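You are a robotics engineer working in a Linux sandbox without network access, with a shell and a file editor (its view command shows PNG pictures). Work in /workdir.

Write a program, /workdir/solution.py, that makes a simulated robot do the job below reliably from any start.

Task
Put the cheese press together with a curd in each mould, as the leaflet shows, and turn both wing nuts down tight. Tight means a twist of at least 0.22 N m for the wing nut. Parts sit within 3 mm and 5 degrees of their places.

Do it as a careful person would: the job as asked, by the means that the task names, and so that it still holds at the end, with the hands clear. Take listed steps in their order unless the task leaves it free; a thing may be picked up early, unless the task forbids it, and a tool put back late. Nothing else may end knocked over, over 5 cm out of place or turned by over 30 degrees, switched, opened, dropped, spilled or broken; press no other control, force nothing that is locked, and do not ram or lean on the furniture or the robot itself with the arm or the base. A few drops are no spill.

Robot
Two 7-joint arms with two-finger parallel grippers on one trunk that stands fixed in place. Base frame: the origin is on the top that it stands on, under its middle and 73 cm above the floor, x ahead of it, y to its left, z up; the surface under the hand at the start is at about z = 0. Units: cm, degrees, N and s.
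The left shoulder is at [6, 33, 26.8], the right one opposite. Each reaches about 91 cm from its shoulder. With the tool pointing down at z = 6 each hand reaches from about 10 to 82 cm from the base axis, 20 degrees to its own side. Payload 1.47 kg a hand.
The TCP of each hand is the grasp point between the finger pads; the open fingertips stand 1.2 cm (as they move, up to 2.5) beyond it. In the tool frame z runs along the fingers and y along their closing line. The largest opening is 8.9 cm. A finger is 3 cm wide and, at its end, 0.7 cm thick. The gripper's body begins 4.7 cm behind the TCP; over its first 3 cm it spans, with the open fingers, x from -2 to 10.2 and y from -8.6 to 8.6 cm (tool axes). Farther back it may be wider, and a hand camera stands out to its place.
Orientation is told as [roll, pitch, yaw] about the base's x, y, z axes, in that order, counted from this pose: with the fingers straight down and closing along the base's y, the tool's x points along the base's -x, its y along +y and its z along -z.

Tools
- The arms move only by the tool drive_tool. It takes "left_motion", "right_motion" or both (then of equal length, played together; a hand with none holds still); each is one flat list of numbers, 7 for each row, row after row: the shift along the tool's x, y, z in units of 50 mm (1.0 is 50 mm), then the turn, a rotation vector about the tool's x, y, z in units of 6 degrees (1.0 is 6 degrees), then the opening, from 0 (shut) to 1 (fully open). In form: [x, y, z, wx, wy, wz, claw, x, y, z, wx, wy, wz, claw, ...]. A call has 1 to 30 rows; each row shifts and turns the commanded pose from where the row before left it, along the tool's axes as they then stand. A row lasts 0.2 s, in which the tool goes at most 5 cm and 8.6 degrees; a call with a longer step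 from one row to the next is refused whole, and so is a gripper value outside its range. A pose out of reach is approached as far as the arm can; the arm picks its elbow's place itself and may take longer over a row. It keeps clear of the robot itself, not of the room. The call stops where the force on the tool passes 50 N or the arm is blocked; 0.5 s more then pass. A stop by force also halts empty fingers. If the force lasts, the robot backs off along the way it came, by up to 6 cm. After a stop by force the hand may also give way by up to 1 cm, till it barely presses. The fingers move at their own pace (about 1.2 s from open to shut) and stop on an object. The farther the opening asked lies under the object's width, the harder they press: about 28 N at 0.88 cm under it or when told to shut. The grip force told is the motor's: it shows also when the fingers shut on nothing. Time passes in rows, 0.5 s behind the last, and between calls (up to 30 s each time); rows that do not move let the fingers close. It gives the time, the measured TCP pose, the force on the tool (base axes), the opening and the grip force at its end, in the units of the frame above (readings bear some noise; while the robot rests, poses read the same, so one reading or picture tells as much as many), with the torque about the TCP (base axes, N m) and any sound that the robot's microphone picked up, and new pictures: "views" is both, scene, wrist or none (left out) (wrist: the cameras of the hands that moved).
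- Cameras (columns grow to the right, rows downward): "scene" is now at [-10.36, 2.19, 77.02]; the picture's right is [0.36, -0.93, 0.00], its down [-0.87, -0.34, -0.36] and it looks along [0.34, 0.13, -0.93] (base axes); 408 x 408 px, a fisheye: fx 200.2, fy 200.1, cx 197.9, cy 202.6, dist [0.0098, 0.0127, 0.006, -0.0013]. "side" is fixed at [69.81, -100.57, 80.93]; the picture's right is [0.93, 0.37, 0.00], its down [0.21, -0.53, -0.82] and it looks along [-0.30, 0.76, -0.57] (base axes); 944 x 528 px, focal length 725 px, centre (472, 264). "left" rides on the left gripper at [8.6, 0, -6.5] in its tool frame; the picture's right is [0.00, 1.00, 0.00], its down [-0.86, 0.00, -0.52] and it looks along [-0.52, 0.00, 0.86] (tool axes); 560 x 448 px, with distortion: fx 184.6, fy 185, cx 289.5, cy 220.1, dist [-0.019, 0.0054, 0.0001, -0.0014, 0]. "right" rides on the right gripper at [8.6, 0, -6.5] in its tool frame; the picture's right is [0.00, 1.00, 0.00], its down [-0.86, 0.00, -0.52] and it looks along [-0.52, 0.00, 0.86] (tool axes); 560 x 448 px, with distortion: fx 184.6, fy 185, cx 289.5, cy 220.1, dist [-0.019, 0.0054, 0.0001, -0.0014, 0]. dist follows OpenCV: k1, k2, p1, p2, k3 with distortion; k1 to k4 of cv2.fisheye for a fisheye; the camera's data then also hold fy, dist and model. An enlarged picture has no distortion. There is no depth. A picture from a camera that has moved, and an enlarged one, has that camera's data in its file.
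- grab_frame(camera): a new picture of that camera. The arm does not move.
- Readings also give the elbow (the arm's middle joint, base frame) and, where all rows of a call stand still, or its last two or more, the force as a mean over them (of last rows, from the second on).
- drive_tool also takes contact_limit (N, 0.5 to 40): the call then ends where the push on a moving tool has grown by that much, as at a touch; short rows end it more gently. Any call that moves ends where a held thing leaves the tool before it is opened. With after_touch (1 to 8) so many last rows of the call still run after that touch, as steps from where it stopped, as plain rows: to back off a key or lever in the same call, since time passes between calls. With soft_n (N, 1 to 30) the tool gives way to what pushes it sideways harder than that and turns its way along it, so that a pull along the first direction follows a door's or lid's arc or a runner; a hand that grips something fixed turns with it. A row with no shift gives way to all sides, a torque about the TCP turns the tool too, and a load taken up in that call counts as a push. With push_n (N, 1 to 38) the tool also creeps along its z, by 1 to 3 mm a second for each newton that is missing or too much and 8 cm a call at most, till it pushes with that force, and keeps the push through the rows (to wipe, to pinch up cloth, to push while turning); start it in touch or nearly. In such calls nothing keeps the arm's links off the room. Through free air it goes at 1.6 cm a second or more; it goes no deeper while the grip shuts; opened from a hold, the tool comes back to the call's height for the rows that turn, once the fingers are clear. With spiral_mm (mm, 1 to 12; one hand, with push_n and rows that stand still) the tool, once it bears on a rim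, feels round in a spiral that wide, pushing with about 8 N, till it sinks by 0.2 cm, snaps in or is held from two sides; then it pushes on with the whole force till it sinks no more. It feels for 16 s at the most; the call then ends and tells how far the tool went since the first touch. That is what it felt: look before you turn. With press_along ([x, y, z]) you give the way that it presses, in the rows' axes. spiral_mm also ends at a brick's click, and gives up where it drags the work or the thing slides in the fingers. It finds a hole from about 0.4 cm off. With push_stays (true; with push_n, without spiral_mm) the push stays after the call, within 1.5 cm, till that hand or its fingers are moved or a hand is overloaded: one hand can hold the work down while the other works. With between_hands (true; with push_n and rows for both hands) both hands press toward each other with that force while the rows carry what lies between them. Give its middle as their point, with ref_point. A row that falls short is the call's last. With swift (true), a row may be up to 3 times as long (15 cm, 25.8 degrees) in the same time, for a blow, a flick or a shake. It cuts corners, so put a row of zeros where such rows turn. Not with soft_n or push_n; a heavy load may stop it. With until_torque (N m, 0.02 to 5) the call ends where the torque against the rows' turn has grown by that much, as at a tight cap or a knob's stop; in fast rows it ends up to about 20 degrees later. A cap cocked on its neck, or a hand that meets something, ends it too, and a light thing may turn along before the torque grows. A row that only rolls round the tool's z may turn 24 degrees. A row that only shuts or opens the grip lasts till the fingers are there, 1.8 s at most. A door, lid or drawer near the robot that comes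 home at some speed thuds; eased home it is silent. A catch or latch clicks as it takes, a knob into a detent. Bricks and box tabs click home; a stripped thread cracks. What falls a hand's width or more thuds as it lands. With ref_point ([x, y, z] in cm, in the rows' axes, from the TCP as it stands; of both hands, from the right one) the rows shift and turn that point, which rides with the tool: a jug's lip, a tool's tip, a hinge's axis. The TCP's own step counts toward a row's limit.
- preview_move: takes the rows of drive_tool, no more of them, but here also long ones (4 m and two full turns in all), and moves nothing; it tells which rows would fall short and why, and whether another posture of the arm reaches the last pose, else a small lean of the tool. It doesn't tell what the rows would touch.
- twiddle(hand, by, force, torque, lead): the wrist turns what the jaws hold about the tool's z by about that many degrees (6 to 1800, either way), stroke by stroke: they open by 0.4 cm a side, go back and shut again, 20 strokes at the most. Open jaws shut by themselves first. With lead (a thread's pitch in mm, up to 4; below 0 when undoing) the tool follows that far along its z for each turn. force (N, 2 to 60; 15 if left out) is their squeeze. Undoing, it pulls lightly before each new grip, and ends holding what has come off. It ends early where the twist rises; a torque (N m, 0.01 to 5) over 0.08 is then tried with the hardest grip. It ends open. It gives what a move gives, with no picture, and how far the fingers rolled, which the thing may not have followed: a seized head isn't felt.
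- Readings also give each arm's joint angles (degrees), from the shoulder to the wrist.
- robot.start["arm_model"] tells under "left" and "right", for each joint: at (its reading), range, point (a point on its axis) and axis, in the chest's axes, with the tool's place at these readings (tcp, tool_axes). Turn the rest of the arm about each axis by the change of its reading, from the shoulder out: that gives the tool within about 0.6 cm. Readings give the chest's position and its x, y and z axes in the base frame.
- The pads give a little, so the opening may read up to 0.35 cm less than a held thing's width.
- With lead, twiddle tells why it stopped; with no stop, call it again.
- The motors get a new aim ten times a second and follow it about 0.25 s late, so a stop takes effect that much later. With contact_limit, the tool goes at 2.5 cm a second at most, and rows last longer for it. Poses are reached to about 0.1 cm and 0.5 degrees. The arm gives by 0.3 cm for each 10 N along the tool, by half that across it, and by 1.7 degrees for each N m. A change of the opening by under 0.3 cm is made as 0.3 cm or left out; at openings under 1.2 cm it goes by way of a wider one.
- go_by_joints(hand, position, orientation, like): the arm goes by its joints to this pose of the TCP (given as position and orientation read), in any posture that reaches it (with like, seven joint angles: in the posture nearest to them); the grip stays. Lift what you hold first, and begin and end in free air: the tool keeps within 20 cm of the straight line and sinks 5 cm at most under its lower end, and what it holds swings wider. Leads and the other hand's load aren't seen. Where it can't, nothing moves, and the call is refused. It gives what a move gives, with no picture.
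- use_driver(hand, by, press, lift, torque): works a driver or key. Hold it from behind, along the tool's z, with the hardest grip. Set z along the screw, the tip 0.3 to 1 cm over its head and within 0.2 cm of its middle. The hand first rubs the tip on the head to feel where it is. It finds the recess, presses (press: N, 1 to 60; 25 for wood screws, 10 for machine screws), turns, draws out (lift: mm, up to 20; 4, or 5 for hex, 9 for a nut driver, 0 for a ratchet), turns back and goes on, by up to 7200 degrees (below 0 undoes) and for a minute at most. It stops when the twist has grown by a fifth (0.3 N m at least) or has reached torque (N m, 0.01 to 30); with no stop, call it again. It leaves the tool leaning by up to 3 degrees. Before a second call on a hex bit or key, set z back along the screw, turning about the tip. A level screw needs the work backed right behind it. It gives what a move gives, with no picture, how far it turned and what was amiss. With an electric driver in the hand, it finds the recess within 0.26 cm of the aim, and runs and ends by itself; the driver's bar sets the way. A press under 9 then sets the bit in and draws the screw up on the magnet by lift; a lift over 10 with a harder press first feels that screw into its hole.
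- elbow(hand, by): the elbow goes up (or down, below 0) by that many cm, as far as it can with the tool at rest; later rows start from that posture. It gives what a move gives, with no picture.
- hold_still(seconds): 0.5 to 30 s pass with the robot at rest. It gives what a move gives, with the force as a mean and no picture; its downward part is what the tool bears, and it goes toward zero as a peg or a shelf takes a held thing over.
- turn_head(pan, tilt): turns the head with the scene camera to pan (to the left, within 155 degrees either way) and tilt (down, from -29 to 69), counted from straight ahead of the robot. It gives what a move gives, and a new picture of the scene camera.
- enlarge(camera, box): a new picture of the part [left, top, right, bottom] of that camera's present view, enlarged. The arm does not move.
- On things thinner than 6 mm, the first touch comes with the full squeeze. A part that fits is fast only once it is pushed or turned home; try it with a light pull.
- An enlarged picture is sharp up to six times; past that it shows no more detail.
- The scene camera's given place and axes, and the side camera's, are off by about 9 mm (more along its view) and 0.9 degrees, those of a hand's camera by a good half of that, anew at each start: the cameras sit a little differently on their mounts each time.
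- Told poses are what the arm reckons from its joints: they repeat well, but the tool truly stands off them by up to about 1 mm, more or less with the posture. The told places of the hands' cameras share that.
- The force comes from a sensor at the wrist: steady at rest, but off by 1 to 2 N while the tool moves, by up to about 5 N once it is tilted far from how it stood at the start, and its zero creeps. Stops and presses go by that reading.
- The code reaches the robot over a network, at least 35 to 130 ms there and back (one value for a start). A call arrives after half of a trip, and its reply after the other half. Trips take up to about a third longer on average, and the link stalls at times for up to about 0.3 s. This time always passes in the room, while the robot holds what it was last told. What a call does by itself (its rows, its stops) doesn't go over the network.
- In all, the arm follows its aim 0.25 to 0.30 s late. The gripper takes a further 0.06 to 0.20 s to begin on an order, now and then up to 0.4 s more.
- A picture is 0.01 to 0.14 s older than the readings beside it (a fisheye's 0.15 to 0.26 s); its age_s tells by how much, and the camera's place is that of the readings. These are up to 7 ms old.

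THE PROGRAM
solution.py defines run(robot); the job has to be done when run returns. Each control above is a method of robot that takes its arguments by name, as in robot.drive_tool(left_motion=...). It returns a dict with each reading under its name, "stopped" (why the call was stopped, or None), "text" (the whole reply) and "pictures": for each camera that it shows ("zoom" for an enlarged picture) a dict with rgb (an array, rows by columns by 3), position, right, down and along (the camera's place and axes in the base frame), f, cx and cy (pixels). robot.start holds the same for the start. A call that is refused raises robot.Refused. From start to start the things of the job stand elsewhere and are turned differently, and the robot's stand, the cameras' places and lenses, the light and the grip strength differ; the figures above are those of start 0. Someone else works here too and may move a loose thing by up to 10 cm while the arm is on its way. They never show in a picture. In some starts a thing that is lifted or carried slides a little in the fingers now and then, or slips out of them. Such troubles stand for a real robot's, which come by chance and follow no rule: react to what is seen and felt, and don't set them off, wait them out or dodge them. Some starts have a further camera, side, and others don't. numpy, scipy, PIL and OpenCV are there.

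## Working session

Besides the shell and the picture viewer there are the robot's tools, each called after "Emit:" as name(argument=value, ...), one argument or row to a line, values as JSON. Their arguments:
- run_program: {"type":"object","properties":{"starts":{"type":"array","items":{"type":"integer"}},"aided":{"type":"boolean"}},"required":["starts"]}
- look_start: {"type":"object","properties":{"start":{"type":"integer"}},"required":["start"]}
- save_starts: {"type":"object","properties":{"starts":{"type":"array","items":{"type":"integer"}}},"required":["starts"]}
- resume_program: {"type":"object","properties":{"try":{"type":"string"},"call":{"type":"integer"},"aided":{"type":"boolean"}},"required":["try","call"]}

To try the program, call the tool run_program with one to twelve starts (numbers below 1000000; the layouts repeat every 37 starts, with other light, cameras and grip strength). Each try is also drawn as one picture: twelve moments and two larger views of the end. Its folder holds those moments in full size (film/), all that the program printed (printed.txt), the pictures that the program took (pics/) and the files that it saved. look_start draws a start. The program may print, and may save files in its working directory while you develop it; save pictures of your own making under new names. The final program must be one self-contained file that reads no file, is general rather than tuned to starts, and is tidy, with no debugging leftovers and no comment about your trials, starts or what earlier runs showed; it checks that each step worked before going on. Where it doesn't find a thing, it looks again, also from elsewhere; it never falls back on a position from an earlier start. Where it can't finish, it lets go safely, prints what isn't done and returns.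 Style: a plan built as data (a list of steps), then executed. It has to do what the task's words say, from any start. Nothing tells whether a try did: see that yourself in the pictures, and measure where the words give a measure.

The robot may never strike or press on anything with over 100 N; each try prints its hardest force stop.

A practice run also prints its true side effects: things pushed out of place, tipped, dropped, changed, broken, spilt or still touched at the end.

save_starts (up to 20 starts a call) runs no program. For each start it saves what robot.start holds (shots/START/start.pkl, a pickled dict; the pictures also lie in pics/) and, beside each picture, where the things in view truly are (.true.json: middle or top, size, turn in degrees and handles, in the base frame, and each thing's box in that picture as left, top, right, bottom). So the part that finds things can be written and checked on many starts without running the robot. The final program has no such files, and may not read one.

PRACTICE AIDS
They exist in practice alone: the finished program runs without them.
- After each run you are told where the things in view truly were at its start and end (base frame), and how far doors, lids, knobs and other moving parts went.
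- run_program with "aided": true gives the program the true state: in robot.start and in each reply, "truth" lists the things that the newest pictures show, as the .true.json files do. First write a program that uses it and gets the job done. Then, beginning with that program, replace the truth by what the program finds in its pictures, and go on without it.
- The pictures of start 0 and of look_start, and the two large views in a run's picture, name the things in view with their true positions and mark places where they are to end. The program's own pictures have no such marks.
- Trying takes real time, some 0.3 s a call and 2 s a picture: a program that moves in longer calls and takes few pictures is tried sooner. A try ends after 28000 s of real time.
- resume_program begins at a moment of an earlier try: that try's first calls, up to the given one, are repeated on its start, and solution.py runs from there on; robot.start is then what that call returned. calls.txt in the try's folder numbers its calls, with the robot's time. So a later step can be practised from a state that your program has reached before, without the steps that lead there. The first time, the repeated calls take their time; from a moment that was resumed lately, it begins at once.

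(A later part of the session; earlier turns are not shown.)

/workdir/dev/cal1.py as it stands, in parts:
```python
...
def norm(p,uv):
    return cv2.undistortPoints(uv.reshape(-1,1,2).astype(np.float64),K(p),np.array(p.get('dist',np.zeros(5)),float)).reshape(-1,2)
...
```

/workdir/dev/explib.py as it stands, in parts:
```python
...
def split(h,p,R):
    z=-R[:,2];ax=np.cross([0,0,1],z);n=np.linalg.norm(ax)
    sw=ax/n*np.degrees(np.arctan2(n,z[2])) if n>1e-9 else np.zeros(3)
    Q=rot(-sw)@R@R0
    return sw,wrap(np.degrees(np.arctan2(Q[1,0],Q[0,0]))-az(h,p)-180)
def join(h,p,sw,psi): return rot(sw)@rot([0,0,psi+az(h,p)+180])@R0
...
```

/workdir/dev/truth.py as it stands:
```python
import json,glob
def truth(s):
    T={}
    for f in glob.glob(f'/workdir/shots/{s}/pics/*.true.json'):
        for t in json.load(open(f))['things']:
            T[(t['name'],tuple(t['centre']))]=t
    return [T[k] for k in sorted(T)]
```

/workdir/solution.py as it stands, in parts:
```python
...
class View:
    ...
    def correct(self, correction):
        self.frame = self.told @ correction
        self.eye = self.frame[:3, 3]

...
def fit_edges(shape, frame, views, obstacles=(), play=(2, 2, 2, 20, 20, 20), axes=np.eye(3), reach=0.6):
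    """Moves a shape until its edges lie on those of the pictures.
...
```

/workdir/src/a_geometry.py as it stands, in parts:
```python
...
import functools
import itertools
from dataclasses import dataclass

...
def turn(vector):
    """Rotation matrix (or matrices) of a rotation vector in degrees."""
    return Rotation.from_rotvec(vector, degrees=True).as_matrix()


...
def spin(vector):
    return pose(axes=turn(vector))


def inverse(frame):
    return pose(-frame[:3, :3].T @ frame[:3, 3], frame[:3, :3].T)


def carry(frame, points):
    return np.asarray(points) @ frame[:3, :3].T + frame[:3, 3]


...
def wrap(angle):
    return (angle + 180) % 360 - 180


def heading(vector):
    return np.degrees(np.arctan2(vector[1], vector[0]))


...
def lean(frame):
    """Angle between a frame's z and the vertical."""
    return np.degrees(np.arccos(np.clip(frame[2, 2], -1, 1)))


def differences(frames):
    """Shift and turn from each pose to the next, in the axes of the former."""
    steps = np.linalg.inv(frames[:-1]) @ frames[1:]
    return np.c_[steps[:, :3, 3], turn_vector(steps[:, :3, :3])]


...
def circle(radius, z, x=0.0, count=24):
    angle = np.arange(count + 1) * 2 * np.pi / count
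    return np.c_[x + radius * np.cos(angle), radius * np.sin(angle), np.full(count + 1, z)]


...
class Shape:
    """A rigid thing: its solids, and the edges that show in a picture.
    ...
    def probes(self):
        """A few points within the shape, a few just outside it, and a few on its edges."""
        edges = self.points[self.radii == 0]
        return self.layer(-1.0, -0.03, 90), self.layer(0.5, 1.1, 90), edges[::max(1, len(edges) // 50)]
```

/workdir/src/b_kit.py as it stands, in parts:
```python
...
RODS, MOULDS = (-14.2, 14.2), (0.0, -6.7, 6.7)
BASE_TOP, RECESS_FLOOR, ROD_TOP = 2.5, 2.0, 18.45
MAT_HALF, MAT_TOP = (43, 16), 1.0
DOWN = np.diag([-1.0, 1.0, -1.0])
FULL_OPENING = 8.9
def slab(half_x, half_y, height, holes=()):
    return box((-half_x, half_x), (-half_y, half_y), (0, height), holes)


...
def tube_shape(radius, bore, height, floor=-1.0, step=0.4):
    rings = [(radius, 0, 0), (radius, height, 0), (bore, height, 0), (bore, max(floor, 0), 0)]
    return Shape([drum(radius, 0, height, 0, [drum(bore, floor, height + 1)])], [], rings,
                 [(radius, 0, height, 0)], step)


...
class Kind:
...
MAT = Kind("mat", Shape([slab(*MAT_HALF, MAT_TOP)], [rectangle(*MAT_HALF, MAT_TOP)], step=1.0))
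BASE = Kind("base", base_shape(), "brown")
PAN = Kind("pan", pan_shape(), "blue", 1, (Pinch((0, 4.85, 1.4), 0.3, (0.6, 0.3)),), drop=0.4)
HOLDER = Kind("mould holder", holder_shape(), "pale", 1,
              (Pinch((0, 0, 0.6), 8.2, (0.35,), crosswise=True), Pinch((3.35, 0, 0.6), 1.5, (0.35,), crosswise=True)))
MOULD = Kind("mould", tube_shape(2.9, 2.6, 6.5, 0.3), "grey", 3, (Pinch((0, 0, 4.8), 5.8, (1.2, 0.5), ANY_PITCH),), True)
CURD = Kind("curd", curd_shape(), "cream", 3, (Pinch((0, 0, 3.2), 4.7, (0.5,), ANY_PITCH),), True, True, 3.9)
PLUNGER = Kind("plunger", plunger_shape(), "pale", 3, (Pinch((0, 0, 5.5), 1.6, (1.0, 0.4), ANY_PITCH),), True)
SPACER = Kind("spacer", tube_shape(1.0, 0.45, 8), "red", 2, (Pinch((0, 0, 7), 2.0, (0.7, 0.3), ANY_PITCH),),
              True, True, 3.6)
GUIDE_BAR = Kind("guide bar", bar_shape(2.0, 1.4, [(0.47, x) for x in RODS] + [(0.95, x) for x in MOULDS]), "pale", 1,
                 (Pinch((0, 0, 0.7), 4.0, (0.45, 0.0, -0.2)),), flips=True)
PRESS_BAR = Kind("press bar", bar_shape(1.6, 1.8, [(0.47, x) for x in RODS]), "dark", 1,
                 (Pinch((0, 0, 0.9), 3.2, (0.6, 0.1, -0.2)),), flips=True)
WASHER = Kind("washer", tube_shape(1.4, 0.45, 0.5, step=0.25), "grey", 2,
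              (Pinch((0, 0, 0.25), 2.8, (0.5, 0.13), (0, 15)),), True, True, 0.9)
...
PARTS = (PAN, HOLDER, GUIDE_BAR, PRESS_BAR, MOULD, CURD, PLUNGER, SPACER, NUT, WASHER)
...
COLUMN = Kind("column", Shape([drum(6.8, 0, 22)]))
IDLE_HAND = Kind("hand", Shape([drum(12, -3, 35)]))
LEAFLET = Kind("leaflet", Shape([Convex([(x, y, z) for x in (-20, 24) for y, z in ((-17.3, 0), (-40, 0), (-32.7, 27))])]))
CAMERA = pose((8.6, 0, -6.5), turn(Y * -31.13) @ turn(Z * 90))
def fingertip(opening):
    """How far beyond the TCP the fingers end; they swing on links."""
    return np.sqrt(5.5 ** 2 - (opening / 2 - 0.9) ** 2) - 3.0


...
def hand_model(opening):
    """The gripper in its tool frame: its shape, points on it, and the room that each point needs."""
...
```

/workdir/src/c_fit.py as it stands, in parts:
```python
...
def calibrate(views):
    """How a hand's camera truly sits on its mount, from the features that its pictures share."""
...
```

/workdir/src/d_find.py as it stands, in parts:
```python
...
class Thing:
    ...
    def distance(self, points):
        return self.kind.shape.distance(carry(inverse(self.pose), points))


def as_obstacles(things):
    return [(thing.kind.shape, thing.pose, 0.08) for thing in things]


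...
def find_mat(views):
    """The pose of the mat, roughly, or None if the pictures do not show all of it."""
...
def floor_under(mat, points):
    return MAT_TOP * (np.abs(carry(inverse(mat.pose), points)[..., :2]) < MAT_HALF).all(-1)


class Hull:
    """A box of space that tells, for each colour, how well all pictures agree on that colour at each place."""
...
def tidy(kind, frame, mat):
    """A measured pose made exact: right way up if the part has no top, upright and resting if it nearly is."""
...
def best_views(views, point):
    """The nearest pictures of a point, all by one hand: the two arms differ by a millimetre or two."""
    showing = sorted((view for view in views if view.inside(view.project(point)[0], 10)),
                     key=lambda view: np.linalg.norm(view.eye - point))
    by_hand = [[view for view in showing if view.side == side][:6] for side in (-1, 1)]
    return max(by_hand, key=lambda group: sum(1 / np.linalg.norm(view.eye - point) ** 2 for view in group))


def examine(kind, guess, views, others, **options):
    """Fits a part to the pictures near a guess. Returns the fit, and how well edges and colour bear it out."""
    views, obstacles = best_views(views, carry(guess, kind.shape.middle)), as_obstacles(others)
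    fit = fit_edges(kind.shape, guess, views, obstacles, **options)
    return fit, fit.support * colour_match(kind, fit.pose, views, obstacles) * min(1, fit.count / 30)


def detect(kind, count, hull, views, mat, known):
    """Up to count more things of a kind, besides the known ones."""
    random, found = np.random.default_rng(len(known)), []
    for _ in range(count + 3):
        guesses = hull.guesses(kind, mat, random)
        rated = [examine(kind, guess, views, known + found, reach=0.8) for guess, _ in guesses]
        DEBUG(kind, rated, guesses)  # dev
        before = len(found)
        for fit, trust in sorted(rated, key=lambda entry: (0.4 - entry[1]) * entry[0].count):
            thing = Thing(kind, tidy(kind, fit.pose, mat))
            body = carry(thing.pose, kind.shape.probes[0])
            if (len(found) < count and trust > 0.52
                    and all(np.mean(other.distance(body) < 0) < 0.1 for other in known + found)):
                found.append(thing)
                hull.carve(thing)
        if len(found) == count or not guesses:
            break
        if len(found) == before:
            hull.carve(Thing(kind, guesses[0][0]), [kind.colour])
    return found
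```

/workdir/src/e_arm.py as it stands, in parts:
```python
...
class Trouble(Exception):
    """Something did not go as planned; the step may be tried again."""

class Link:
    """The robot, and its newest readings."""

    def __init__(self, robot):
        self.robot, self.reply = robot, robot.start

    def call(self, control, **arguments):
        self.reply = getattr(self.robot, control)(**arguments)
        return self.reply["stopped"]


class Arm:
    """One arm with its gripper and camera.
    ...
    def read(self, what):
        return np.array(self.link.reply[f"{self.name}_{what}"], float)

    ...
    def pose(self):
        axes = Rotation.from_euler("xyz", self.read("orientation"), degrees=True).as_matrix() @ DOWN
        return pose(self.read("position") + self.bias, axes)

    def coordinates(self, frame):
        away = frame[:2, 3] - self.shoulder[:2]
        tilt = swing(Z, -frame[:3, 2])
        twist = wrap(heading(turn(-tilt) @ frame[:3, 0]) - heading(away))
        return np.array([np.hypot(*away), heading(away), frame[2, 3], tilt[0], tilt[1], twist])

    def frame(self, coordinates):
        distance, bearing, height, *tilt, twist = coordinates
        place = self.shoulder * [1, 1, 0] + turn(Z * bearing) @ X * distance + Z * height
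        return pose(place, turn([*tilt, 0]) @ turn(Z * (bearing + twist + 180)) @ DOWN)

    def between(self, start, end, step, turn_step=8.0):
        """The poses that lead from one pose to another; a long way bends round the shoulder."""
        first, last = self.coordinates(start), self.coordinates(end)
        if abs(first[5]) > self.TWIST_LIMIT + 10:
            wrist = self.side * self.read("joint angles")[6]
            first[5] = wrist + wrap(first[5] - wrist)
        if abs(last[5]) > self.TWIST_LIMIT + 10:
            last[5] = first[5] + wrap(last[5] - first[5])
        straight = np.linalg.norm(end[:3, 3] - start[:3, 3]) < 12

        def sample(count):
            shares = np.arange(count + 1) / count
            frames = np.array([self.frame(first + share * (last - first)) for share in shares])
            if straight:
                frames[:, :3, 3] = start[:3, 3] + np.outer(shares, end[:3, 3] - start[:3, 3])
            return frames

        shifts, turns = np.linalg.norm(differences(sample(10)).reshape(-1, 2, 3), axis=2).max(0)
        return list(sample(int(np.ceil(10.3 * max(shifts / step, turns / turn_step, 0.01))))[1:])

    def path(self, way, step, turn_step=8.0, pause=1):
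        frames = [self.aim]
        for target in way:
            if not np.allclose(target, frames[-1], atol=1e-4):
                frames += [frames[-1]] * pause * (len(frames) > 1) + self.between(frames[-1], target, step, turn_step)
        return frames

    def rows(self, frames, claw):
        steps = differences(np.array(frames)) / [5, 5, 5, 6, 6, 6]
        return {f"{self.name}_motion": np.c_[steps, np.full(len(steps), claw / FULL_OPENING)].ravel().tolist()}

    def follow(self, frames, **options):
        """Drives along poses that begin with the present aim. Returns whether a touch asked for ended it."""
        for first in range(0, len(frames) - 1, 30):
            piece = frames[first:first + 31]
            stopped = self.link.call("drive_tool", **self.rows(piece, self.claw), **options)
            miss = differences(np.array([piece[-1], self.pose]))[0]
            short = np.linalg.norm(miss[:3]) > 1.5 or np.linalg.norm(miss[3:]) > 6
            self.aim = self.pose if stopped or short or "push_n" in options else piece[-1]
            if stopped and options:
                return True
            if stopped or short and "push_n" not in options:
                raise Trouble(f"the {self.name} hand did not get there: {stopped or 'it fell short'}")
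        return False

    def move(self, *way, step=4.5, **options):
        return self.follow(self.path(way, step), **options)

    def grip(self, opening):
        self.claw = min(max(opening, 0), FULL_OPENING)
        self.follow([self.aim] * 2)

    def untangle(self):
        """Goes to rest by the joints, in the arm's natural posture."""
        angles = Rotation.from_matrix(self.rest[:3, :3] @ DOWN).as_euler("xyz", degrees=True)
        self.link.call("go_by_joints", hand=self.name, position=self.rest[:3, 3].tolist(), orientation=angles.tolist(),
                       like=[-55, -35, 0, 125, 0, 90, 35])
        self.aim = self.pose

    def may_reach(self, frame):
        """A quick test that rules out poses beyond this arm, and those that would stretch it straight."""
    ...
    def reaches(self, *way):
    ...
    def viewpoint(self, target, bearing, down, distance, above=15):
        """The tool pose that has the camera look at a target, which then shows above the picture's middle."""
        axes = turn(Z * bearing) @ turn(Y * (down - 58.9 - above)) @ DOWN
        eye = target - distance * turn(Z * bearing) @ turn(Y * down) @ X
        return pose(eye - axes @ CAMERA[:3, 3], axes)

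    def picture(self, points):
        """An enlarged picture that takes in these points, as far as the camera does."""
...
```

```bash
cd /workdir; python3 - <<'E'
p='/workdir/src/d_find.py';s=open(p).read()
s=s.replace("(0.4 - entry[1])","(0.3 - entry[1])")
open(p,'w').write(s)
p='/workdir/src/b_kit.py';s=open(p).read()
s=s.replace("rings = [(radius, 0, 0), (radius, height, 0), (bore, height, 0), (bore, max(floor, 0), 0)]","rings = [(radius, 0, 0), (radius, height, 0), (bore, height, 0)] + [(bore, 0, 0)] * (floor < 0)")
open(p,'w').write(s)
E
cat > src/f_grasp.py <<'E'


# ---------------------------------------------------------------- choosing a grasp

STANDOFF = 9.0          # how far behind a grasp the hand stops to look
RELEASE_SLACK = 0.45    # how far each finger opens to let go


def raised(frame, height):
    return pose(Z * height) @ frame


def backed(frame, distance):
    return frame @ pose(-Z * distance)


class Bench:
    """What is known to be on the table."""

    def __init__(self, mat):
        self.mat = Thing(MAT, mat)
        self.fixtures = [Thing(LEAFLET, mat), *(Thing(COLUMN, pose((x, y, 0))) for x, y in ((0, 0), (6, 33), (6, -33)))]
        self.things = []

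    def loose(self, kind):
        return [thing for thing in self.things if thing.kind is kind and not thing.placed]

    def besides(self, *left_out):
        return [thing for thing in self.things + self.fixtures if thing not in left_out]

    def gap(self, points, room, obstacles):
        """The smallest gap, up to 2 cm, between points that need some room and the obstacles."""
        room = np.broadcast_to(room, points.shape[:-1]).ravel()
        points = points.reshape(-1, 3)
        near_low, near_high = points - room[:, None] - 2, points + room[:, None] + 2
        lowest, highest, smallest = near_low.min(0), near_high.max(0), 2.0
        for thing in obstacles:
            corners = carry(thing.pose, thing.kind.shape.corners)
            low, high = corners.min(0), corners.max(0)
            if (lowest < high).all() and (highest > low).all():
                near = ((near_low < high) & (near_high > low)).all(1)
                smallest = min(smallest, (thing.distance(points[near]) - room[near]).min(initial=2))
        return smallest

    def hand_gap(self, frames, opening, obstacles):
        """The same for the hand in some poses; below zero also if it would touch the mat or the table."""
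        _, points, room = hand_model(round(opening, 1))
        points = np.array([carry(frame, points) for frame in frames])
        if (points[0, :, 2] - room - floor_under(self.mat, points[0])).min() < 0.07:
            return -1.0
        return self.gap(points, room, obstacles)

    def free_spots(self, thing, near):
        """Upright poses on the mat with room all round, the ones nearest a place first."""
        shape, others = thing.kind.shape, self.besides(thing)
        spots = []
        for x, y in itertools.product(np.arange(-38, 39, 2.0), np.arange(-12, 13, 2.0)):
            spot = self.mat.pose @ pose((x, y, MAT_TOP))
            outline = carry(spot, shape.probes[1])
            around = spot[:3, 3] + circle(5, 0.5)
            if floor_under(self.mat, np.r_[outline, around]).all() and self.gap(np.r_[outline, around], 0, others) > 1:
                open_air = min(other.distance(spot[None, :3, 3] + Z)[0] for other in others)
                spots.append((np.linalg.norm(spot[:3, 3] - near) - 3 * min(open_air, 12), spot))
        chosen = []
        for _, spot in sorted(spots, key=lambda entry: entry[0]):
            if all(np.linalg.norm(spot[:3, 3] - other[:3, 3]) > 7 for other in chosen):
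                chosen.append(spot)
        return chosen[:3]


@dataclass
class Grasp:
    cost: float
    arm: Arm
    thing: Thing
    pinch: Pinch
    hold: np.ndarray        # the part's pose in the tool frame
    opening: float
    taken: np.ndarray       # the turn onto itself by which the part's pose is counted when it is taken...
    put: np.ndarray         # ... and the turn of the goal by which it is put down
    drop: float


@functools.cache
def holds(kind):
    """The ways to hold a part, cheapest first: (cost, pinch, the tool's pose in the part's frame)."""
    found = []
    for rank, pinch in enumerate(kind.pinches):
        for pitch in {sign * pitch for pitch in pinch.pitches for sign in (-1, 1)}:
            for (order, depth), about, aside in itertools.product(
                    enumerate(pinch.depths), (0,) if kind.round else (0, 180), (0, -0.8, 0.8) if abs(pitch) > 40 else (0,)):
                tool = (pose(pinch.middle) @ spin(Z * (about + 90 * pinch.crosswise)) @ spin(Y * pitch)
                        @ pose(axes=DOWN) @ pose((aside, 0, depth - fingertip(pinch.width))))
                found.append((2 * rank + 0.06 * abs(pitch) + 0.6 * order + 0.5 * abs(aside), pinch, tool))
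    return sorted(found, key=lambda entry: entry[0])


def symmetries(kind, frame):
    """The turns of a part onto itself that are worth trying, if it stands so."""
    level = heading(frame[2, :2]) if kind.round and lean(frame) > 2 else 0
    turns = [spin(Z * (level + angle)) for angle in range(0, 360, 15 if kind.round else 180)]
    if kind.flips and lean(frame) > 45:
        over = pose(kind.shape.middle) @ spin(X * 180) @ pose(-kind.shape.middle)
        turns += [one @ over for one in turns]
    return turns


def posture_cost(arm, tool):
    distance, *_, tilt_x, tilt_y, twist = arm.coordinates(tool)
    return 0.03 * np.hypot(tilt_x, tilt_y) + 0.6 * (twist / 150) ** 4 + 0.03 * max(0, distance - 45)


def ways_to_take(bench, arms, thing, pinch, tool):
    """For each arm, the ways in which it can close on a part with this hold: (cost, symmetry, opening)."""
    ways, others = {arm: [] for arm in arms}, bench.besides(thing)
    for symmetry in symmetries(thing.kind, thing.pose):
        at = thing.pose @ symmetry @ tool
        able = [arm for arm in arms if at[2, 2] < -0.5 and arm.may_reach(at) and arm.may_reach(backed(at, STANDOFF))]
        if not able or bench.hand_gap([at], pinch.width, others) < 0.05:
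            continue
        for slack in (0.9, 0.5):
            opening = min(pinch.width + 2 * slack, FULL_OPENING)
            approach = [backed(at, distance) for distance in (0, 1.2, 3, 6, STANDOFF)]
            gap = bench.hand_gap(approach, opening, others)
            if gap > 0.15 and bench.hand_gap(approach[:2], opening, [thing]) > 0.1:
                for arm in able:
                    cost = posture_cost(arm, at) + 2 * max(0, 1.2 - gap) + 0.9 - slack + 2 * abs(at[2, 1])
                    ways[arm].append((cost, symmetry, opening))
                break
    return ways


def ways_to_put(bench, arms, thing, pinch, tool, goal, rise, most_drop):
    """For each arm, the ways in which it can leave a part at a goal: (cost, symmetry, drop)."""
    ways, others = {arm: [] for arm in arms}, bench.besides(thing)
    opening = min(pinch.width + 2 * RELEASE_SLACK, FULL_OPENING)
    for symmetry in symmetries(thing.kind, goal):
        at = goal @ symmetry @ tool
        able = [arm for arm in arms if at[2, 2] < -0.5 and arm.may_reach(at) and arm.may_reach(raised(at, rise))]
        if not able or bench.hand_gap([raised(at, most_drop)], opening, others) < 0.12:
            continue
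        drop = next((drop for drop in np.r_[np.arange(0, most_drop, 0.15), most_drop]
                     if all(bench.hand_gap([raised(at, drop)], width, others) > 0.12 for width in (pinch.width, opening))), None)
        if drop is not None:
            gap = bench.hand_gap([raised(at, drop + up) for up in (1.2, 3, 5, 7.5, 10, 13)], opening, others)
            for arm in able * (gap > 0.2):
                ways[arm].append((posture_cost(arm, at) + 2 * max(0, 1.2 - gap) + 0.4 * drop, symmetry, drop))
    return ways


def grasps(bench, arms, thing, goal, rise, most_drop):
    """Grasps that bring a thing to a goal from rise above it without a collision, cheapest first."""
    found = []
    for base_cost, pinch, tool in holds(thing.kind):
        found.sort(key=lambda grasp: grasp.cost)
        while found and found[0].cost < base_cost + 2.5:
            yield found.pop(0)
        takes = ways_to_take(bench, arms, thing, pinch, tool)
        able = [arm for arm in arms if takes[arm]]
        puts = ways_to_put(bench, able, thing, pinch, tool, goal, rise, most_drop) if able else {}
        for arm in able:
            pairs = []
            for (take_cost, taken, opening), (put_cost, put, drop) in itertools.product(takes[arm], puts[arm]):
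                twist = wrap(heading((thing.pose @ taken)[:3, 1]) - heading((goal @ put)[:3, 1]))
                pairs.append(Grasp(base_cost + take_cost + put_cost + abs(twist) / 400, arm, thing, pinch,
                                   inverse(tool), opening, taken, put, drop))
            found += sorted(pairs, key=lambda grasp: grasp.cost)[:12:4]
    yield from sorted(found, key=lambda grasp: grasp.cost)
E
cat > src/g_work.py <<'E'


# ---------------------------------------------------------------- the work

@dataclass(frozen=True)
class Place:
    """Put a part on another one. x and z are its seat in that one's frame; it first meets something entry above."""
    name: str
    kind: Kind
    onto: str
    x: float
    z: float
    entry: float


class Worker:
    def __init__(self, robot):
        self.link = Link(robot)
        self.arms = [Arm(self.link, name) for name in ("left", "right")]
        self.bench = None
        self.built = {}
        self.held = None

    # ------------------------------------------------------------ getting about

    def travel(self, arm, end):
        """Goes up, across at the lowest height that clears everything, and down."""
        other = self.arms[arm is self.arms[0]]
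        if arm.aim is not end and not np.allclose(end, arm.rest):
            self.park(other)
        _, points, room = hand_model(round(arm.claw, 1))
        obstacles = [Thing(IDLE_HAND, pose(other.aim[:3, 3])), *self.bench.besides()]
        if self.held:
            shape = self.held.thing.kind.shape
            load = carry(self.held.hold, np.r_[shape.corners, shape.points])
            points, room = np.r_[points, load], np.r_[room, np.full(len(load), 0.3)]
            obstacles.remove(self.held.thing)
        far = np.linalg.norm(end[:2, 3] - arm.aim[:2, 3]) > 12
        for height in np.arange(min(arm.aim[2, 3], end[2, 3]), 48, 2.0):
            up, over = (raised(frame, max(0, height - frame[2, 3])) for frame in (arm.aim, end))
            swept = np.array([carry(frame, points) for frame in [up, *arm.between(up, over, 3, 10)]])
            if (not far or swept[..., 2].min() > 9) and self.bench.gap(swept, room, obstacles) > 1.5:
                if not arm.reaches(up, over, end):
                    break
                arm.move(up, over, end)
                return
        raise Trouble(f"the {arm.name} hand has no free way")

    def park(self, arm):
        if np.linalg.norm(arm.aim[:3, 3] - arm.rest[:3, 3]) > 3:
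            arm.claw = FULL_OPENING
            try:
                self.travel(arm, arm.rest)
            except Trouble:
                arm.untangle()
            if abs(arm.read("joint angles")[2]) > 35:
                arm.untangle()

    def nearest_arm(self, place):
        return min(self.arms, key=lambda arm: np.linalg.norm(place - arm.shoulder))

    # ------------------------------------------------------------ looking

    def look_round(self, arm, target, twists, distance=42):
        """Pictures of a place from several sides."""
        views, arm.claw = [], FULL_OPENING
        for number, twist in enumerate(twists):
            bearing = heading(target - arm.shoulder) + 180 + twist * arm.side
            for down in (52, 62, 72, 85)[2 * (number % 2):]:
                station = arm.viewpoint(target, bearing, down, distance)
                try:
                    if arm.may_reach(station):
                        self.travel(arm, station)
                        views.append(arm.picture(carry(station @ CAMERA, [(-0.76, -1, 1), (0.76, 0.18, 1)])))
                        break
                except Trouble:
                    continue
        return views

    def find_the_mat(self):
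        for arm in self.arms:
            arm.move(raised(arm.aim, max(0, 34 - arm.aim[2, 3])))
        for arm in self.arms:
            arm.untangle()
        views = []
        for arm, x, y in [(arm, x, y) for x, y in ((35, 15), (25, 45), (45, 0)) for arm in self.arms]:
            station = arm.viewpoint(np.array([x, y * arm.side, 0]), 180, 85, 55, above=20)
            if arm.reaches(station):
                arm.move(station)
                views.append(arm.picture(carry(station @ CAMERA, [(-1.5, -1.2, 1), (1.5, 0.2, 1)])))
                mat = find_mat(views)
                if mat is not None and arm is self.arms[0]:
                    return mat
                arm.move(arm.rest)
                if mat is not None:
                    return mat
        raise Trouble("the mat is not to be seen")

    def survey(self):
        """Looks over the whole table: each arm at its own end of the mat and at the middle."""
        views = []
        for arm in self.arms:
            middle = self.bench.mat.pose[:3, 3] + [-2, 0, 2]
            end = middle + self.bench.mat.pose[:3, 0] * 29 * arm.side
            views += self.look_round(arm, end, (-140, -70, 0, 70, 140)) + self.look_round(arm, middle, (140, 50, -50, -140))
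        return views

    def get_bearings(self):
        """Finds the mat, the base and the parts, and learns how the cameras sit."""
        self.bench = bench = Bench(self.find_the_mat())
        bench.things = [Thing(Kind("unknown", Shape([slab(50, 25, 20)])), bench.mat.pose)]
        views = self.survey()
        bench.things = []
        own = {arm: [view for view in views if view.side == arm.side] for arm in self.arms}
        for arm in self.arms:
            arm.correction = calibrate(own[arm])
            for view in own[arm]:
                view.correct(arm.correction)
        self.update(views, bench.mat.pose[:3, 3], (22, 22), (BASE,))
        if not bench.things:
            raise Trouble("the base is not to be seen")
        base = bench.things[0]
        # Seen from above, a camera's height on its mount stays in doubt. The base, flat on the mat, settles it.
        for arm in self.arms:
            seen = fit_edges(BASE.shape, base.pose, own[arm], play=(1, 1, 1, 0.05, 0.05, 2)).pose
            note("level", arm.name, seen[:3, 3], arm.correction[:3, 3])  # dev
            arm.correction = inverse(CAMERA) @ pose(Z * np.clip(seen[2, 3] - MAT_TOP, -0.6, 0.6)) @ CAMERA @ arm.correction
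            for view in own[arm]:
                view.correct(arm.correction)
        base.pose = fit_edges(BASE.shape, pose((*base.pose[:2, 3], MAT_TOP), turn(Z * heading(base.pose[:3, 0]))), views,
                              play=(1, 1, 0.001, 0.001, 0.001, 2)).pose
        base.placed, self.built["base"] = True, base
        bench.mat.pose[:] = fit_edges(MAT.shape, bench.mat.pose, views, as_obstacles([base]),
                                      play=(2, 2, 0.001, 0.001, 0.001, 2), reach=2).pose
        self.update(views, bench.mat.pose[:3, 3] - 4 * X, (30, 57))

    def update(self, views, middle, half, kinds=PARTS, top=10):
        """Checks the loose things in a region against new pictures, and searches it for the missing ones."""
        bench = self.bench
        for thing in [thing for thing in bench.things if not thing.placed]:
            if (np.abs(thing.middle - middle)[:2] < half).all() and len(best_views(views, thing.middle)) > 1:
                fit, trust = examine(thing.kind, thing.pose, views, bench.besides(thing), reach=0.4)
                if trust > 0.5:
                    thing.pose = tidy(thing.kind, fit.pose, bench.mat)
                elif fit.count > 30:
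                    bench.things.remove(thing)
        missing = {kind: kind.count - sum(thing.kind is kind for thing in bench.things) for kind in kinds}
        missing = {kind: count for kind, count in missing.items() if count > 0}
        if missing and views:
            hull = Hull(views, [*(middle[:2] - half), 0.2], [*(middle[:2] + half), top],
                        {kind.colour for kind in missing}, bench.besides())
            for kind, count in missing.items():
                bench.things += detect(kind, count, hull, views, bench.mat, bench.besides())
        note("things", [(t.kind.name, t.middle.round(1).tolist(), round(lean(t.pose))) for t in bench.things if not t.placed])  # dev

    def search(self, place, kind):
        """Looks round a place for a thing that is not where it was, and failing that everywhere."""
        def complete():
            return sum(thing.kind is kind for thing in self.bench.things) == kind.count

        target = np.array([*place[:2], 3])
        self.update(self.look_round(self.nearest_arm(target), target, (-130, -45, 45, 130)), target, (24, 24), top=24)
        if not complete():
            self.update(self.survey(), self.bench.mat.pose[:3, 3] - 4 * X, (38, 64), top=14)

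    def close_look(self, arm, *things, margin=1.5):
        """A picture of some (shape, pose) pairs."""
        corners = np.vstack([carry(frame, shape.corners) for shape, frame in things])
        return arm.picture(np.vstack([corners + margin * axis for axis in (X, Y, -X, -Y)]))

    def refit(self, thing, view, play, ignore=(), reach=0.6):
        fit, trust = examine(thing.kind, thing.pose, [view], self.bench.besides(thing, *ignore), play=play, reach=reach)
        note("refit", thing.kind.name, differences(np.array([thing.pose, fit.pose]))[0], fit.support, trust, fit.count)  # dev
        return fit.pose if trust > 0.45 else None

    # ------------------------------------------------------------ taking and putting

    def choose(self, things, goal, rise, most_drop):
        """The best grasp for any of these things that an arm can carry through, or None."""
        streams = [grasps(self.bench, self.arms, thing, goal, rise, most_drop) for thing in things]
        for grasp in itertools.islice(heapq.merge(*streams, key=lambda grasp: grasp.cost), 14):
            take = grasp.thing.pose @ grasp.taken @ inverse(grasp.hold)
            put = goal @ grasp.put @ inverse(grasp.hold)
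            self.park(self.arms[grasp.arm is self.arms[0]])
            if grasp.arm.reaches(backed(take, STANDOFF), take, raised(take, 12), raised(put, rise), put):
                note("grasp", grasp.arm.name, grasp.thing.kind.name, grasp.cost, grasp.arm.coordinates(take), grasp.arm.coordinates(put), grasp.hold[:3, 3], grasp.opening, grasp.drop)  # dev
                return grasp
        return None

    def take(self, grasp):
        arm, thing, width = grasp.arm, grasp.thing, grasp.pinch.width
        planned = thing.pose @ grasp.taken @ inverse(grasp.hold)
        arm.claw = FULL_OPENING
        self.travel(arm, backed(planned, STANDOFF))
        sway = 0.01 if lean(thing.pose) < 0.01 else 2
        seen = self.refit(thing, self.close_look(arm, (thing.kind.shape, thing.pose)), (0.5, 0.5, 0.05, sway, sway, 3))
        if seen is None:
            self.bench.things.remove(thing)
            raise Lost(f"the {thing.kind.name} is no longer where it was", thing)
        thing.pose = tidy(thing.kind, seen, self.bench.mat)
        tool = thing.pose @ grasp.taken @ inverse(grasp.hold)
        if np.linalg.norm(tool[:3, 3] - planned[:3, 3]) > 0.7:
            raise Trouble(f"the {thing.kind.name} has shifted")
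        arm.claw = grasp.opening
        arm.move(backed(tool, STANDOFF - 2), backed(tool, 6), step=0.8)
        touched = arm.move(tool, step=0.5, contact_limit=7)
        if touched and np.linalg.norm(arm.aim[:3, 3] - tool[:3, 3]) > 0.35:
            arm.move(backed(arm.aim, STANDOFF), step=2)
            raise Lost(f"the fingers met something beside the {thing.kind.name}", thing)
        arm.grip(width - 1.0)
        note("gripped", touched, arm.read("opening"), arm.read("finger_force"), arm.read("force"), arm.read("moment"))  # dev
        if not -0.6 < arm.read("opening") - width < 0.5:
            arm.grip(grasp.opening)
            arm.move(backed(arm.aim, STANDOFF), step=2)
            raise Lost(f"the fingers missed the {thing.kind.name}", thing)
        self.held = grasp
        arm.move(raised(arm.aim, 1.5), step=0.6)
        arm.move(raised(arm.aim, 4), step=2)
        self.check_hold(self.close_look(arm, (thing.kind.shape, arm.pose @ grasp.hold)))

    def check_hold(self, view):
        """Measures how the part sits between the fingers now."""
        grasp = self.held
        kind, tool = grasp.thing.kind, view.tool
        pinch = pose(tool[:3, :3].T @ (carry(tool @ grasp.hold, grasp.pinch.middle) - tool[:3, 3]))
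        best, best_trust = None, 0.45
        for slide, angle in ((0, 0), (0.6, 0), (0, 10), (0, -10), (1.2, 0), (0.6, 20), (0.6, -20)):
            guess = tool @ pose(Z * slide) @ pinch @ spin(Y * angle) @ inverse(pinch) @ grasp.hold
            fit, trust = examine(kind, guess, [view], [], play=(0.3, 0.1, 0.15, 1, 3, 1), axes=tool[:3, :3], reach=0.4)
            if trust > best_trust:
                best, best_trust = fit.pose, trust + 0.05
            note("hold", slide, angle, differences(np.array([inverse(tool @ grasp.hold) @ tool, inverse(fit.pose) @ tool]))[0], fit.support, trust, fit.count)  # dev
            if best_trust > 0.7:
                break
        if best is None:
            raise Trouble(f"the {kind.name} is not as it should be between the fingers")
        grasp.hold = inverse(tool) @ best

    def let_go(self, arm):
        """Opens the fingers and rises clear of the part."""
        grasp, self.held = self.held, None
        arm.grip(grasp.pinch.width + 2 * RELEASE_SLACK)
        arm.move(raised(arm.aim, 3), step=1)
        arm.move(raised(arm.aim, 6), step=3)

    def lower(self, arm, end, entry, firm):
        """Goes straight down to a pose, slowly where the part enters and where it lands. Returns what is left."""
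        height = arm.aim[2, 3] - end[2, 3]
        frames = [arm.aim]
        while height > -0.3 * firm + 1e-6:
            gentle = -0.5 < height - entry < 0.8 or height < 0.8
            height = max(height - (0.18 if gentle else 0.5), -0.3 * firm)
            frames.append(raised(end, height))
        touched = arm.follow(frames, contact_limit=6)
        left = arm.pose[2, 3] - end[2, 3]
        note("lower", touched, left, arm.read("force"), arm.read("moment"))  # dev
        return left

    def feel_in(self, arm):
        """Feels round in a spiral until the part sinks into its place."""
        self.link.call("drive_tool", **arm.rows([arm.aim] * 3, arm.claw), push_n=6, spiral_mm=4,
                       press_along=(-arm.aim[2, :3]).tolist())
        note("spiral", arm.pose[:3, 3] - arm.aim[:3, 3], self.link.reply["text"][-400:], self.link.reply["stopped"])  # dev
        arm.aim = arm.pose

    def seat(self, step):
        return self.built[step.onto].pose @ pose((step.x, 0, step.z))

    def line_up(self, step):
        """Brings the held part just over its place, measuring both in one picture. Returns the tool's pose there."""
        grasp, parent = self.held, self.built[step.onto]
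        arm, shape = grasp.arm, step.kind.shape

        def tool():
            return self.seat(step) @ grasp.put @ inverse(grasp.hold)

        self.travel(arm, raised(tool(), step.entry + 2))
        for _ in range(3):
            mouth = raised(self.seat(step), step.entry - 2)
            view = self.close_look(arm, (shape, arm.pose @ grasp.hold), (shape, mouth), margin=2.5)
            self.check_hold(view)
            grasp.thing.pose = view.tool @ grasp.hold
            seen = self.refit(parent, view, (0.4, 0.4, 0.04, 0.01, 0.01, 0.3), reach=0.4)
            if seen is None:
                raise Trouble(f"the place for {step.name} is not as it should be")
            parent.pose = pose((*seen[:2, 3], parent.pose[2, 3]), turn(Z * heading(seen[:3, 0])))
            miss = differences(np.array([raised(tool(), view.tool[2, 3] - tool()[2, 3]), view.tool]))[0]
            arm.move(raised(tool(), step.entry + 1), step=0.5)
            if np.linalg.norm(miss[:3]) < 0.25 and np.linalg.norm(miss[3:]) < 2:
                break
        return tool()

    def insert(self, step):
        grasp = self.held
        arm = grasp.arm
        for _ in range(3):
            end = raised(self.line_up(step), grasp.drop)
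            entry = step.entry - grasp.drop
            left = self.lower(arm, end, entry, grasp.drop == 0)
            for _ in range(2):
                if left > 0.3:
                    self.feel_in(arm)
                    left = self.lower(arm, pose((*arm.aim[:2, 3], end[2, 3]), arm.aim[:3, :3]), entry, grasp.drop == 0)
            if left <= 0.3:
                return
            arm.move(raised(arm.aim, entry + 2 - left), step=1.5)
        raise Trouble(f"{step.name} does not go into its place")

    def stand_up(self, things, goal):
        """Puts one of these things upright on a free spot of the mat, to be taken anew from there."""
        for thing in things:
            for spot in self.bench.free_spots(thing, (2 * goal[:3, 3] + thing.middle) / 3):
                grasp = self.choose([thing], spot, 8, 0.6)
                if grasp:
                    self.take(grasp)
                    self.put_down(spot @ grasp.put, grasp.drop)
                    return
        raise Trouble(f"no hand can take a {things[0].kind.name}")

    def put_down(self, spot, drop):
        grasp = self.held
        arm, thing = grasp.arm, grasp.thing
        self.travel(arm, raised(spot @ inverse(grasp.hold), 3))
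        self.check_hold(self.close_look(arm, (thing.kind.shape, arm.pose @ grasp.hold)))
        end = raised(spot @ inverse(grasp.hold), drop)
        arm.move(raised(end, 1.5), step=1)
        self.lower(arm, end, 0, drop == 0)
        thing.pose = spot
        self.let_go(arm)

    def place(self, step):
        for _ in range(3):
            things = self.bench.loose(step.kind)
            if not things:
                raise Lost(f"no {step.kind.name} is to be seen", Thing(step.kind, self.seat(step)))
            grasp = self.choose(things, self.seat(step), step.entry + 2, step.kind.drop)
            if grasp:
                break
            self.stand_up(things, self.seat(step))
        else:
            raise Trouble(f"no grasp brings a {step.kind.name} to its place")
        arm, thing = grasp.arm, grasp.thing
        self.take(grasp)
        self.insert(step)
        seat = thing.pose = self.seat(step) @ grasp.put
        self.let_go(arm)
        seen = self.refit(thing, self.close_look(arm, (step.kind.shape, seat)), (0.3, 0.3, 0.2, 2, 2, 2), reach=0.4)
        if seen is None:
            self.bench.things.remove(thing)
            raise Lost(f"{step.name} is not to be seen in its place", thing)
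        thing.pose = seen
        miss = differences(np.array([seat, seen]))[0]
        if np.abs(miss[:3]).max() > 0.35 or lean(seen) > 5:
            raise Trouble(f"{step.name} does not sit in its place")
        thing.pose = pose((*seen[:2, 3], seat[2, 3]), turn(Z * heading(seen[:3, 0])))
        thing.placed, self.built[step.name] = True, thing
E
cat > src/h_plan.py <<'E'


# ---------------------------------------------------------------- the plan

STEMS_TOP = RECESS_FLOOR + 0.3 + 0.3 + 4.2 + 7.2
NUT_SEAT = STEMS_TOP + 1.8 + 0.5


def on_rods(name, kind, x, z):
    return Place(name, kind, "base", x, z, ROD_TOP - z)


PLAN = [Place("the pan", PAN, "base", 0, RECESS_FLOOR, BASE_TOP - RECESS_FLOOR),
        Place("the mould holder", HOLDER, "the pan", 0, 0.3, 1.7),
        *(Place(f"mould {n}", MOULD, "the mould holder", x, 0, 1.0) for n, x in enumerate(MOULDS, 1)),
        *(Place(f"curd {n}", CURD, f"mould {n}", 0, 0.3, 6.2) for n in (1, 2, 3)),
        *(Place(f"plunger {n}", PLUNGER, f"mould {n}", 0, 4.5, 2.0) for n in (1, 2, 3)),
        *(on_rods(f"spacer {n}", SPACER, x, BASE_TOP) for n, x in enumerate(RODS, 1)),
        on_rods("the guide bar", GUIDE_BAR, 0, BASE_TOP + 8),
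        on_rods("the press bar", PRESS_BAR, 0, STEMS_TOP),
        *(on_rods(f"washer {n}", WASHER, x, STEMS_TOP + 1.8) for n, x in enumerate(RODS, 1))]
E
python3 - <<'E'
p='/workdir/src/e_arm.py';s=open(p).read()
s=s.replace('''class Link:''','''class Lost(Trouble):
    """A thing has to be looked for, first near the place where it was last known."""

    def __init__(self, message, thing):
        super().__init__(message)
        self.kind, self.place = thing.kind, thing.middle


class Link:''')
open(p,'w').write(s)
p='/workdir/src/a_geometry.py';s=open(p).read()
s=s.replace("import itertools\n","import heapq\nimport itertools\n")
open(p,'w').write(s)
E
cat > dev/hooks.py <<'E'


# ---- dev hooks
import pickle, time, traceback, os
np.set_printoptions(precision=2,suppress=True,linewidth=250)
_F=None;_T0=time.time();_W=None;_N=[0]
def note(*a):
    global _F
    if _F is None:_F=open('out.txt','w')
    c=_W.link.reply['clock'] if _W else 0
    print(f'{c:6.1f} #{_N[0]}',*[f'{x:.2f}' if isinstance(x,(float,np.floating)) else x for x in a],file=_F,flush=True)
def DEBUG(kind,rated,g): note('  detect',kind.name,' '.join(f'({t:.2f} m{m:.2f} n{f.count} {f.pose[:3,3].round().astype(int)} {lean(f.pose):.0f})' for (f,t),(_,m) in list(zip(rated,g))[:4]))
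class Counted:
    def __init__(s,r): s._r=r;s.start=r.start;s.Refused=r.Refused
    def __getattr__(s,k):
        f=getattr(s._r,k)
        def g(**kw):
            _N[0]+=1;r=f(**kw)
            if k=='preview_move' and 'fall short' in r['text']: note('  preview',r['text'][:150].replace('\n',' '))
            elif k not in('preview_move','enlarge') and r.get('stopped'): note('  stop',r['stopped'][:160])
            return r
        return g
KINDS={k.name:k for k in(BASE,*PARTS)}
def dump(w,tag):
    b=w.bench
    pickle.dump(dict(call=_N[0],mat=b.mat.pose,things=[(t.kind.name,t.pose,t.placed) for t in b.things],built={k:b.things.index(t) for k,t in w.built.items()},
        arms=[dict(correction=a.correction,bias=a.bias,aim=a.aim,claw=a.claw,lens=a.lens) for a in w.arms]),open(f'state_{tag}.pkl','wb'))
    note('=====',tag)
def restore(robot,path):
    d=pickle.load(open(path,'rb'));robot.start=dict(robot.start);robot.start['pictures']={n:a['lens'] for n,a in zip(('left','right'),d['arms'])}
    w=Worker(robot);w.bench=Bench(d['mat']);w.bench.things=[Thing(KINDS[n],p,pl) for n,p,pl in d['things']];w.built={k:w.bench.things[i] for k,i in d['built'].items()}
    for a,x in zip(w.arms,d['arms']): a.__dict__.update(x)
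    _N[0]=d['call'];return w
E
cat > dev/r1.py <<'E'
def run(robot):
    global _W
    _W=w=Worker(Counted(robot))
    try:
        w.get_bearings();dump(w,'00')
        for i,s in enumerate(PLAN,1):
            w.place(s);dump(w,f'{i:02d}')
    except Exception: note(traceback.format_exc())
    note('real',time.time()-_T0)
E
cat > dev/build.sh <<'E'
cd /workdir; cat src/[a-h]_*.py dev/hooks.py "$@" > solution.py; python3 -m pyflakes solution.py 2>/dev/null | head
E
bash dev/build.sh dev/r1.py; cat > dev/plan_test.py <<'E'
import sys;sys.path.insert(0,'/workdir/dev')
exec(compile(open('/workdir/solution.py').read(),'solution.py','exec'))
from truth import truth
import pickle
KIND={'pan':PAN,'holder':HOLDER,'mould':MOULD,'round':CURD,'plunger':PLUNGER,'spacer':SPACER,'washer':WASHER}
def kind_of(n): return GUIDE_BAR if 'guide' in n else PRESS_BAR if 'press' in n else KIND[n.split()[-1]]
class R: pass
for s in map(int,sys.argv[1:]):
    r=R();r.start=pickle.load(open(f'/workdir/shots/{s}/start.pkl','rb'));w=Worker(r);T=truth(s)
    c=[t for t in T if 'washer' in t['name']][0]['centre'];off=np.array([c[0]-48,c[1]-43,0])
    b=w.bench=Bench(pose(off+[36,4,0],turn(Z*90)));base=Thing(BASE,pose(off+[35.5,4,1],turn(Z*90)),True);b.things=[base];w.built['base']=base
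    for t in T:
        k=kind_of(t['name']);b.things.append(Thing(k,pose([*t['centre'][:2],t['foot_top_z'][0] if t['tilt']<2 else 1],turn(Z*t['yaw']))))
    b.things.append(Thing(WASHER,pose(off+[48,37.5,1.8])))
    for st in PLAN:
        t0=time.time();goal=w.seat(st)
        g=next(heapq.merge(*[grasps(b,w.arms,t,goal,st.entry+2,st.kind.drop) for t in b.loose(st.kind)],key=lambda g:g.cost),None)
        if g: print(s,st.name,g.arm.name,round(g.cost,1),g.arm.coordinates(g.thing.pose@g.taken@inverse(g.hold)).round(),g.arm.coordinates(goal@g.put@inverse(g.hold)).round(),g.opening,round(g.drop,2),round(time.time()-t0,1));t=g.thing
        else: print(s,st.name,'NONE',round(time.time()-t0,1));t=b.loose(st.kind)[0]
        t.pose=goal;t.placed=True;w.built[st.name]=t
E
python3 dev/plan_test.py 0
```

```text
Traceback (most recent call last):
  File "/workdir/dev/plan_test.py", line 17, in <module>
    g=next(heapq.merge(*[grasps(b,w.arms,t,goal,st.entry+2,st.kind.drop) for t in b.loose(st.kind)],key=lambda g:g.cost),None)
  File "solution.py", line 1024, in grasps
    puts = ways_to_put(bench, able, thing, pinch, tool, goal, rise, most_drop) if able else {}
           ~~~~~~~~~~~^^^^^^^^^^^^^^^^^^^^^^^^^^^^^^^^^^^^^^^^^^^^^^^^^^^^^^^^
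  File "solution.py", line 1010, in ways_to_put
    for arm in able * (gap > 0.2):
               ~~~~~^~~~~~~~~~~~~
TypeError: can't multiply sequence by non-int of type 'numpy.bool'
```

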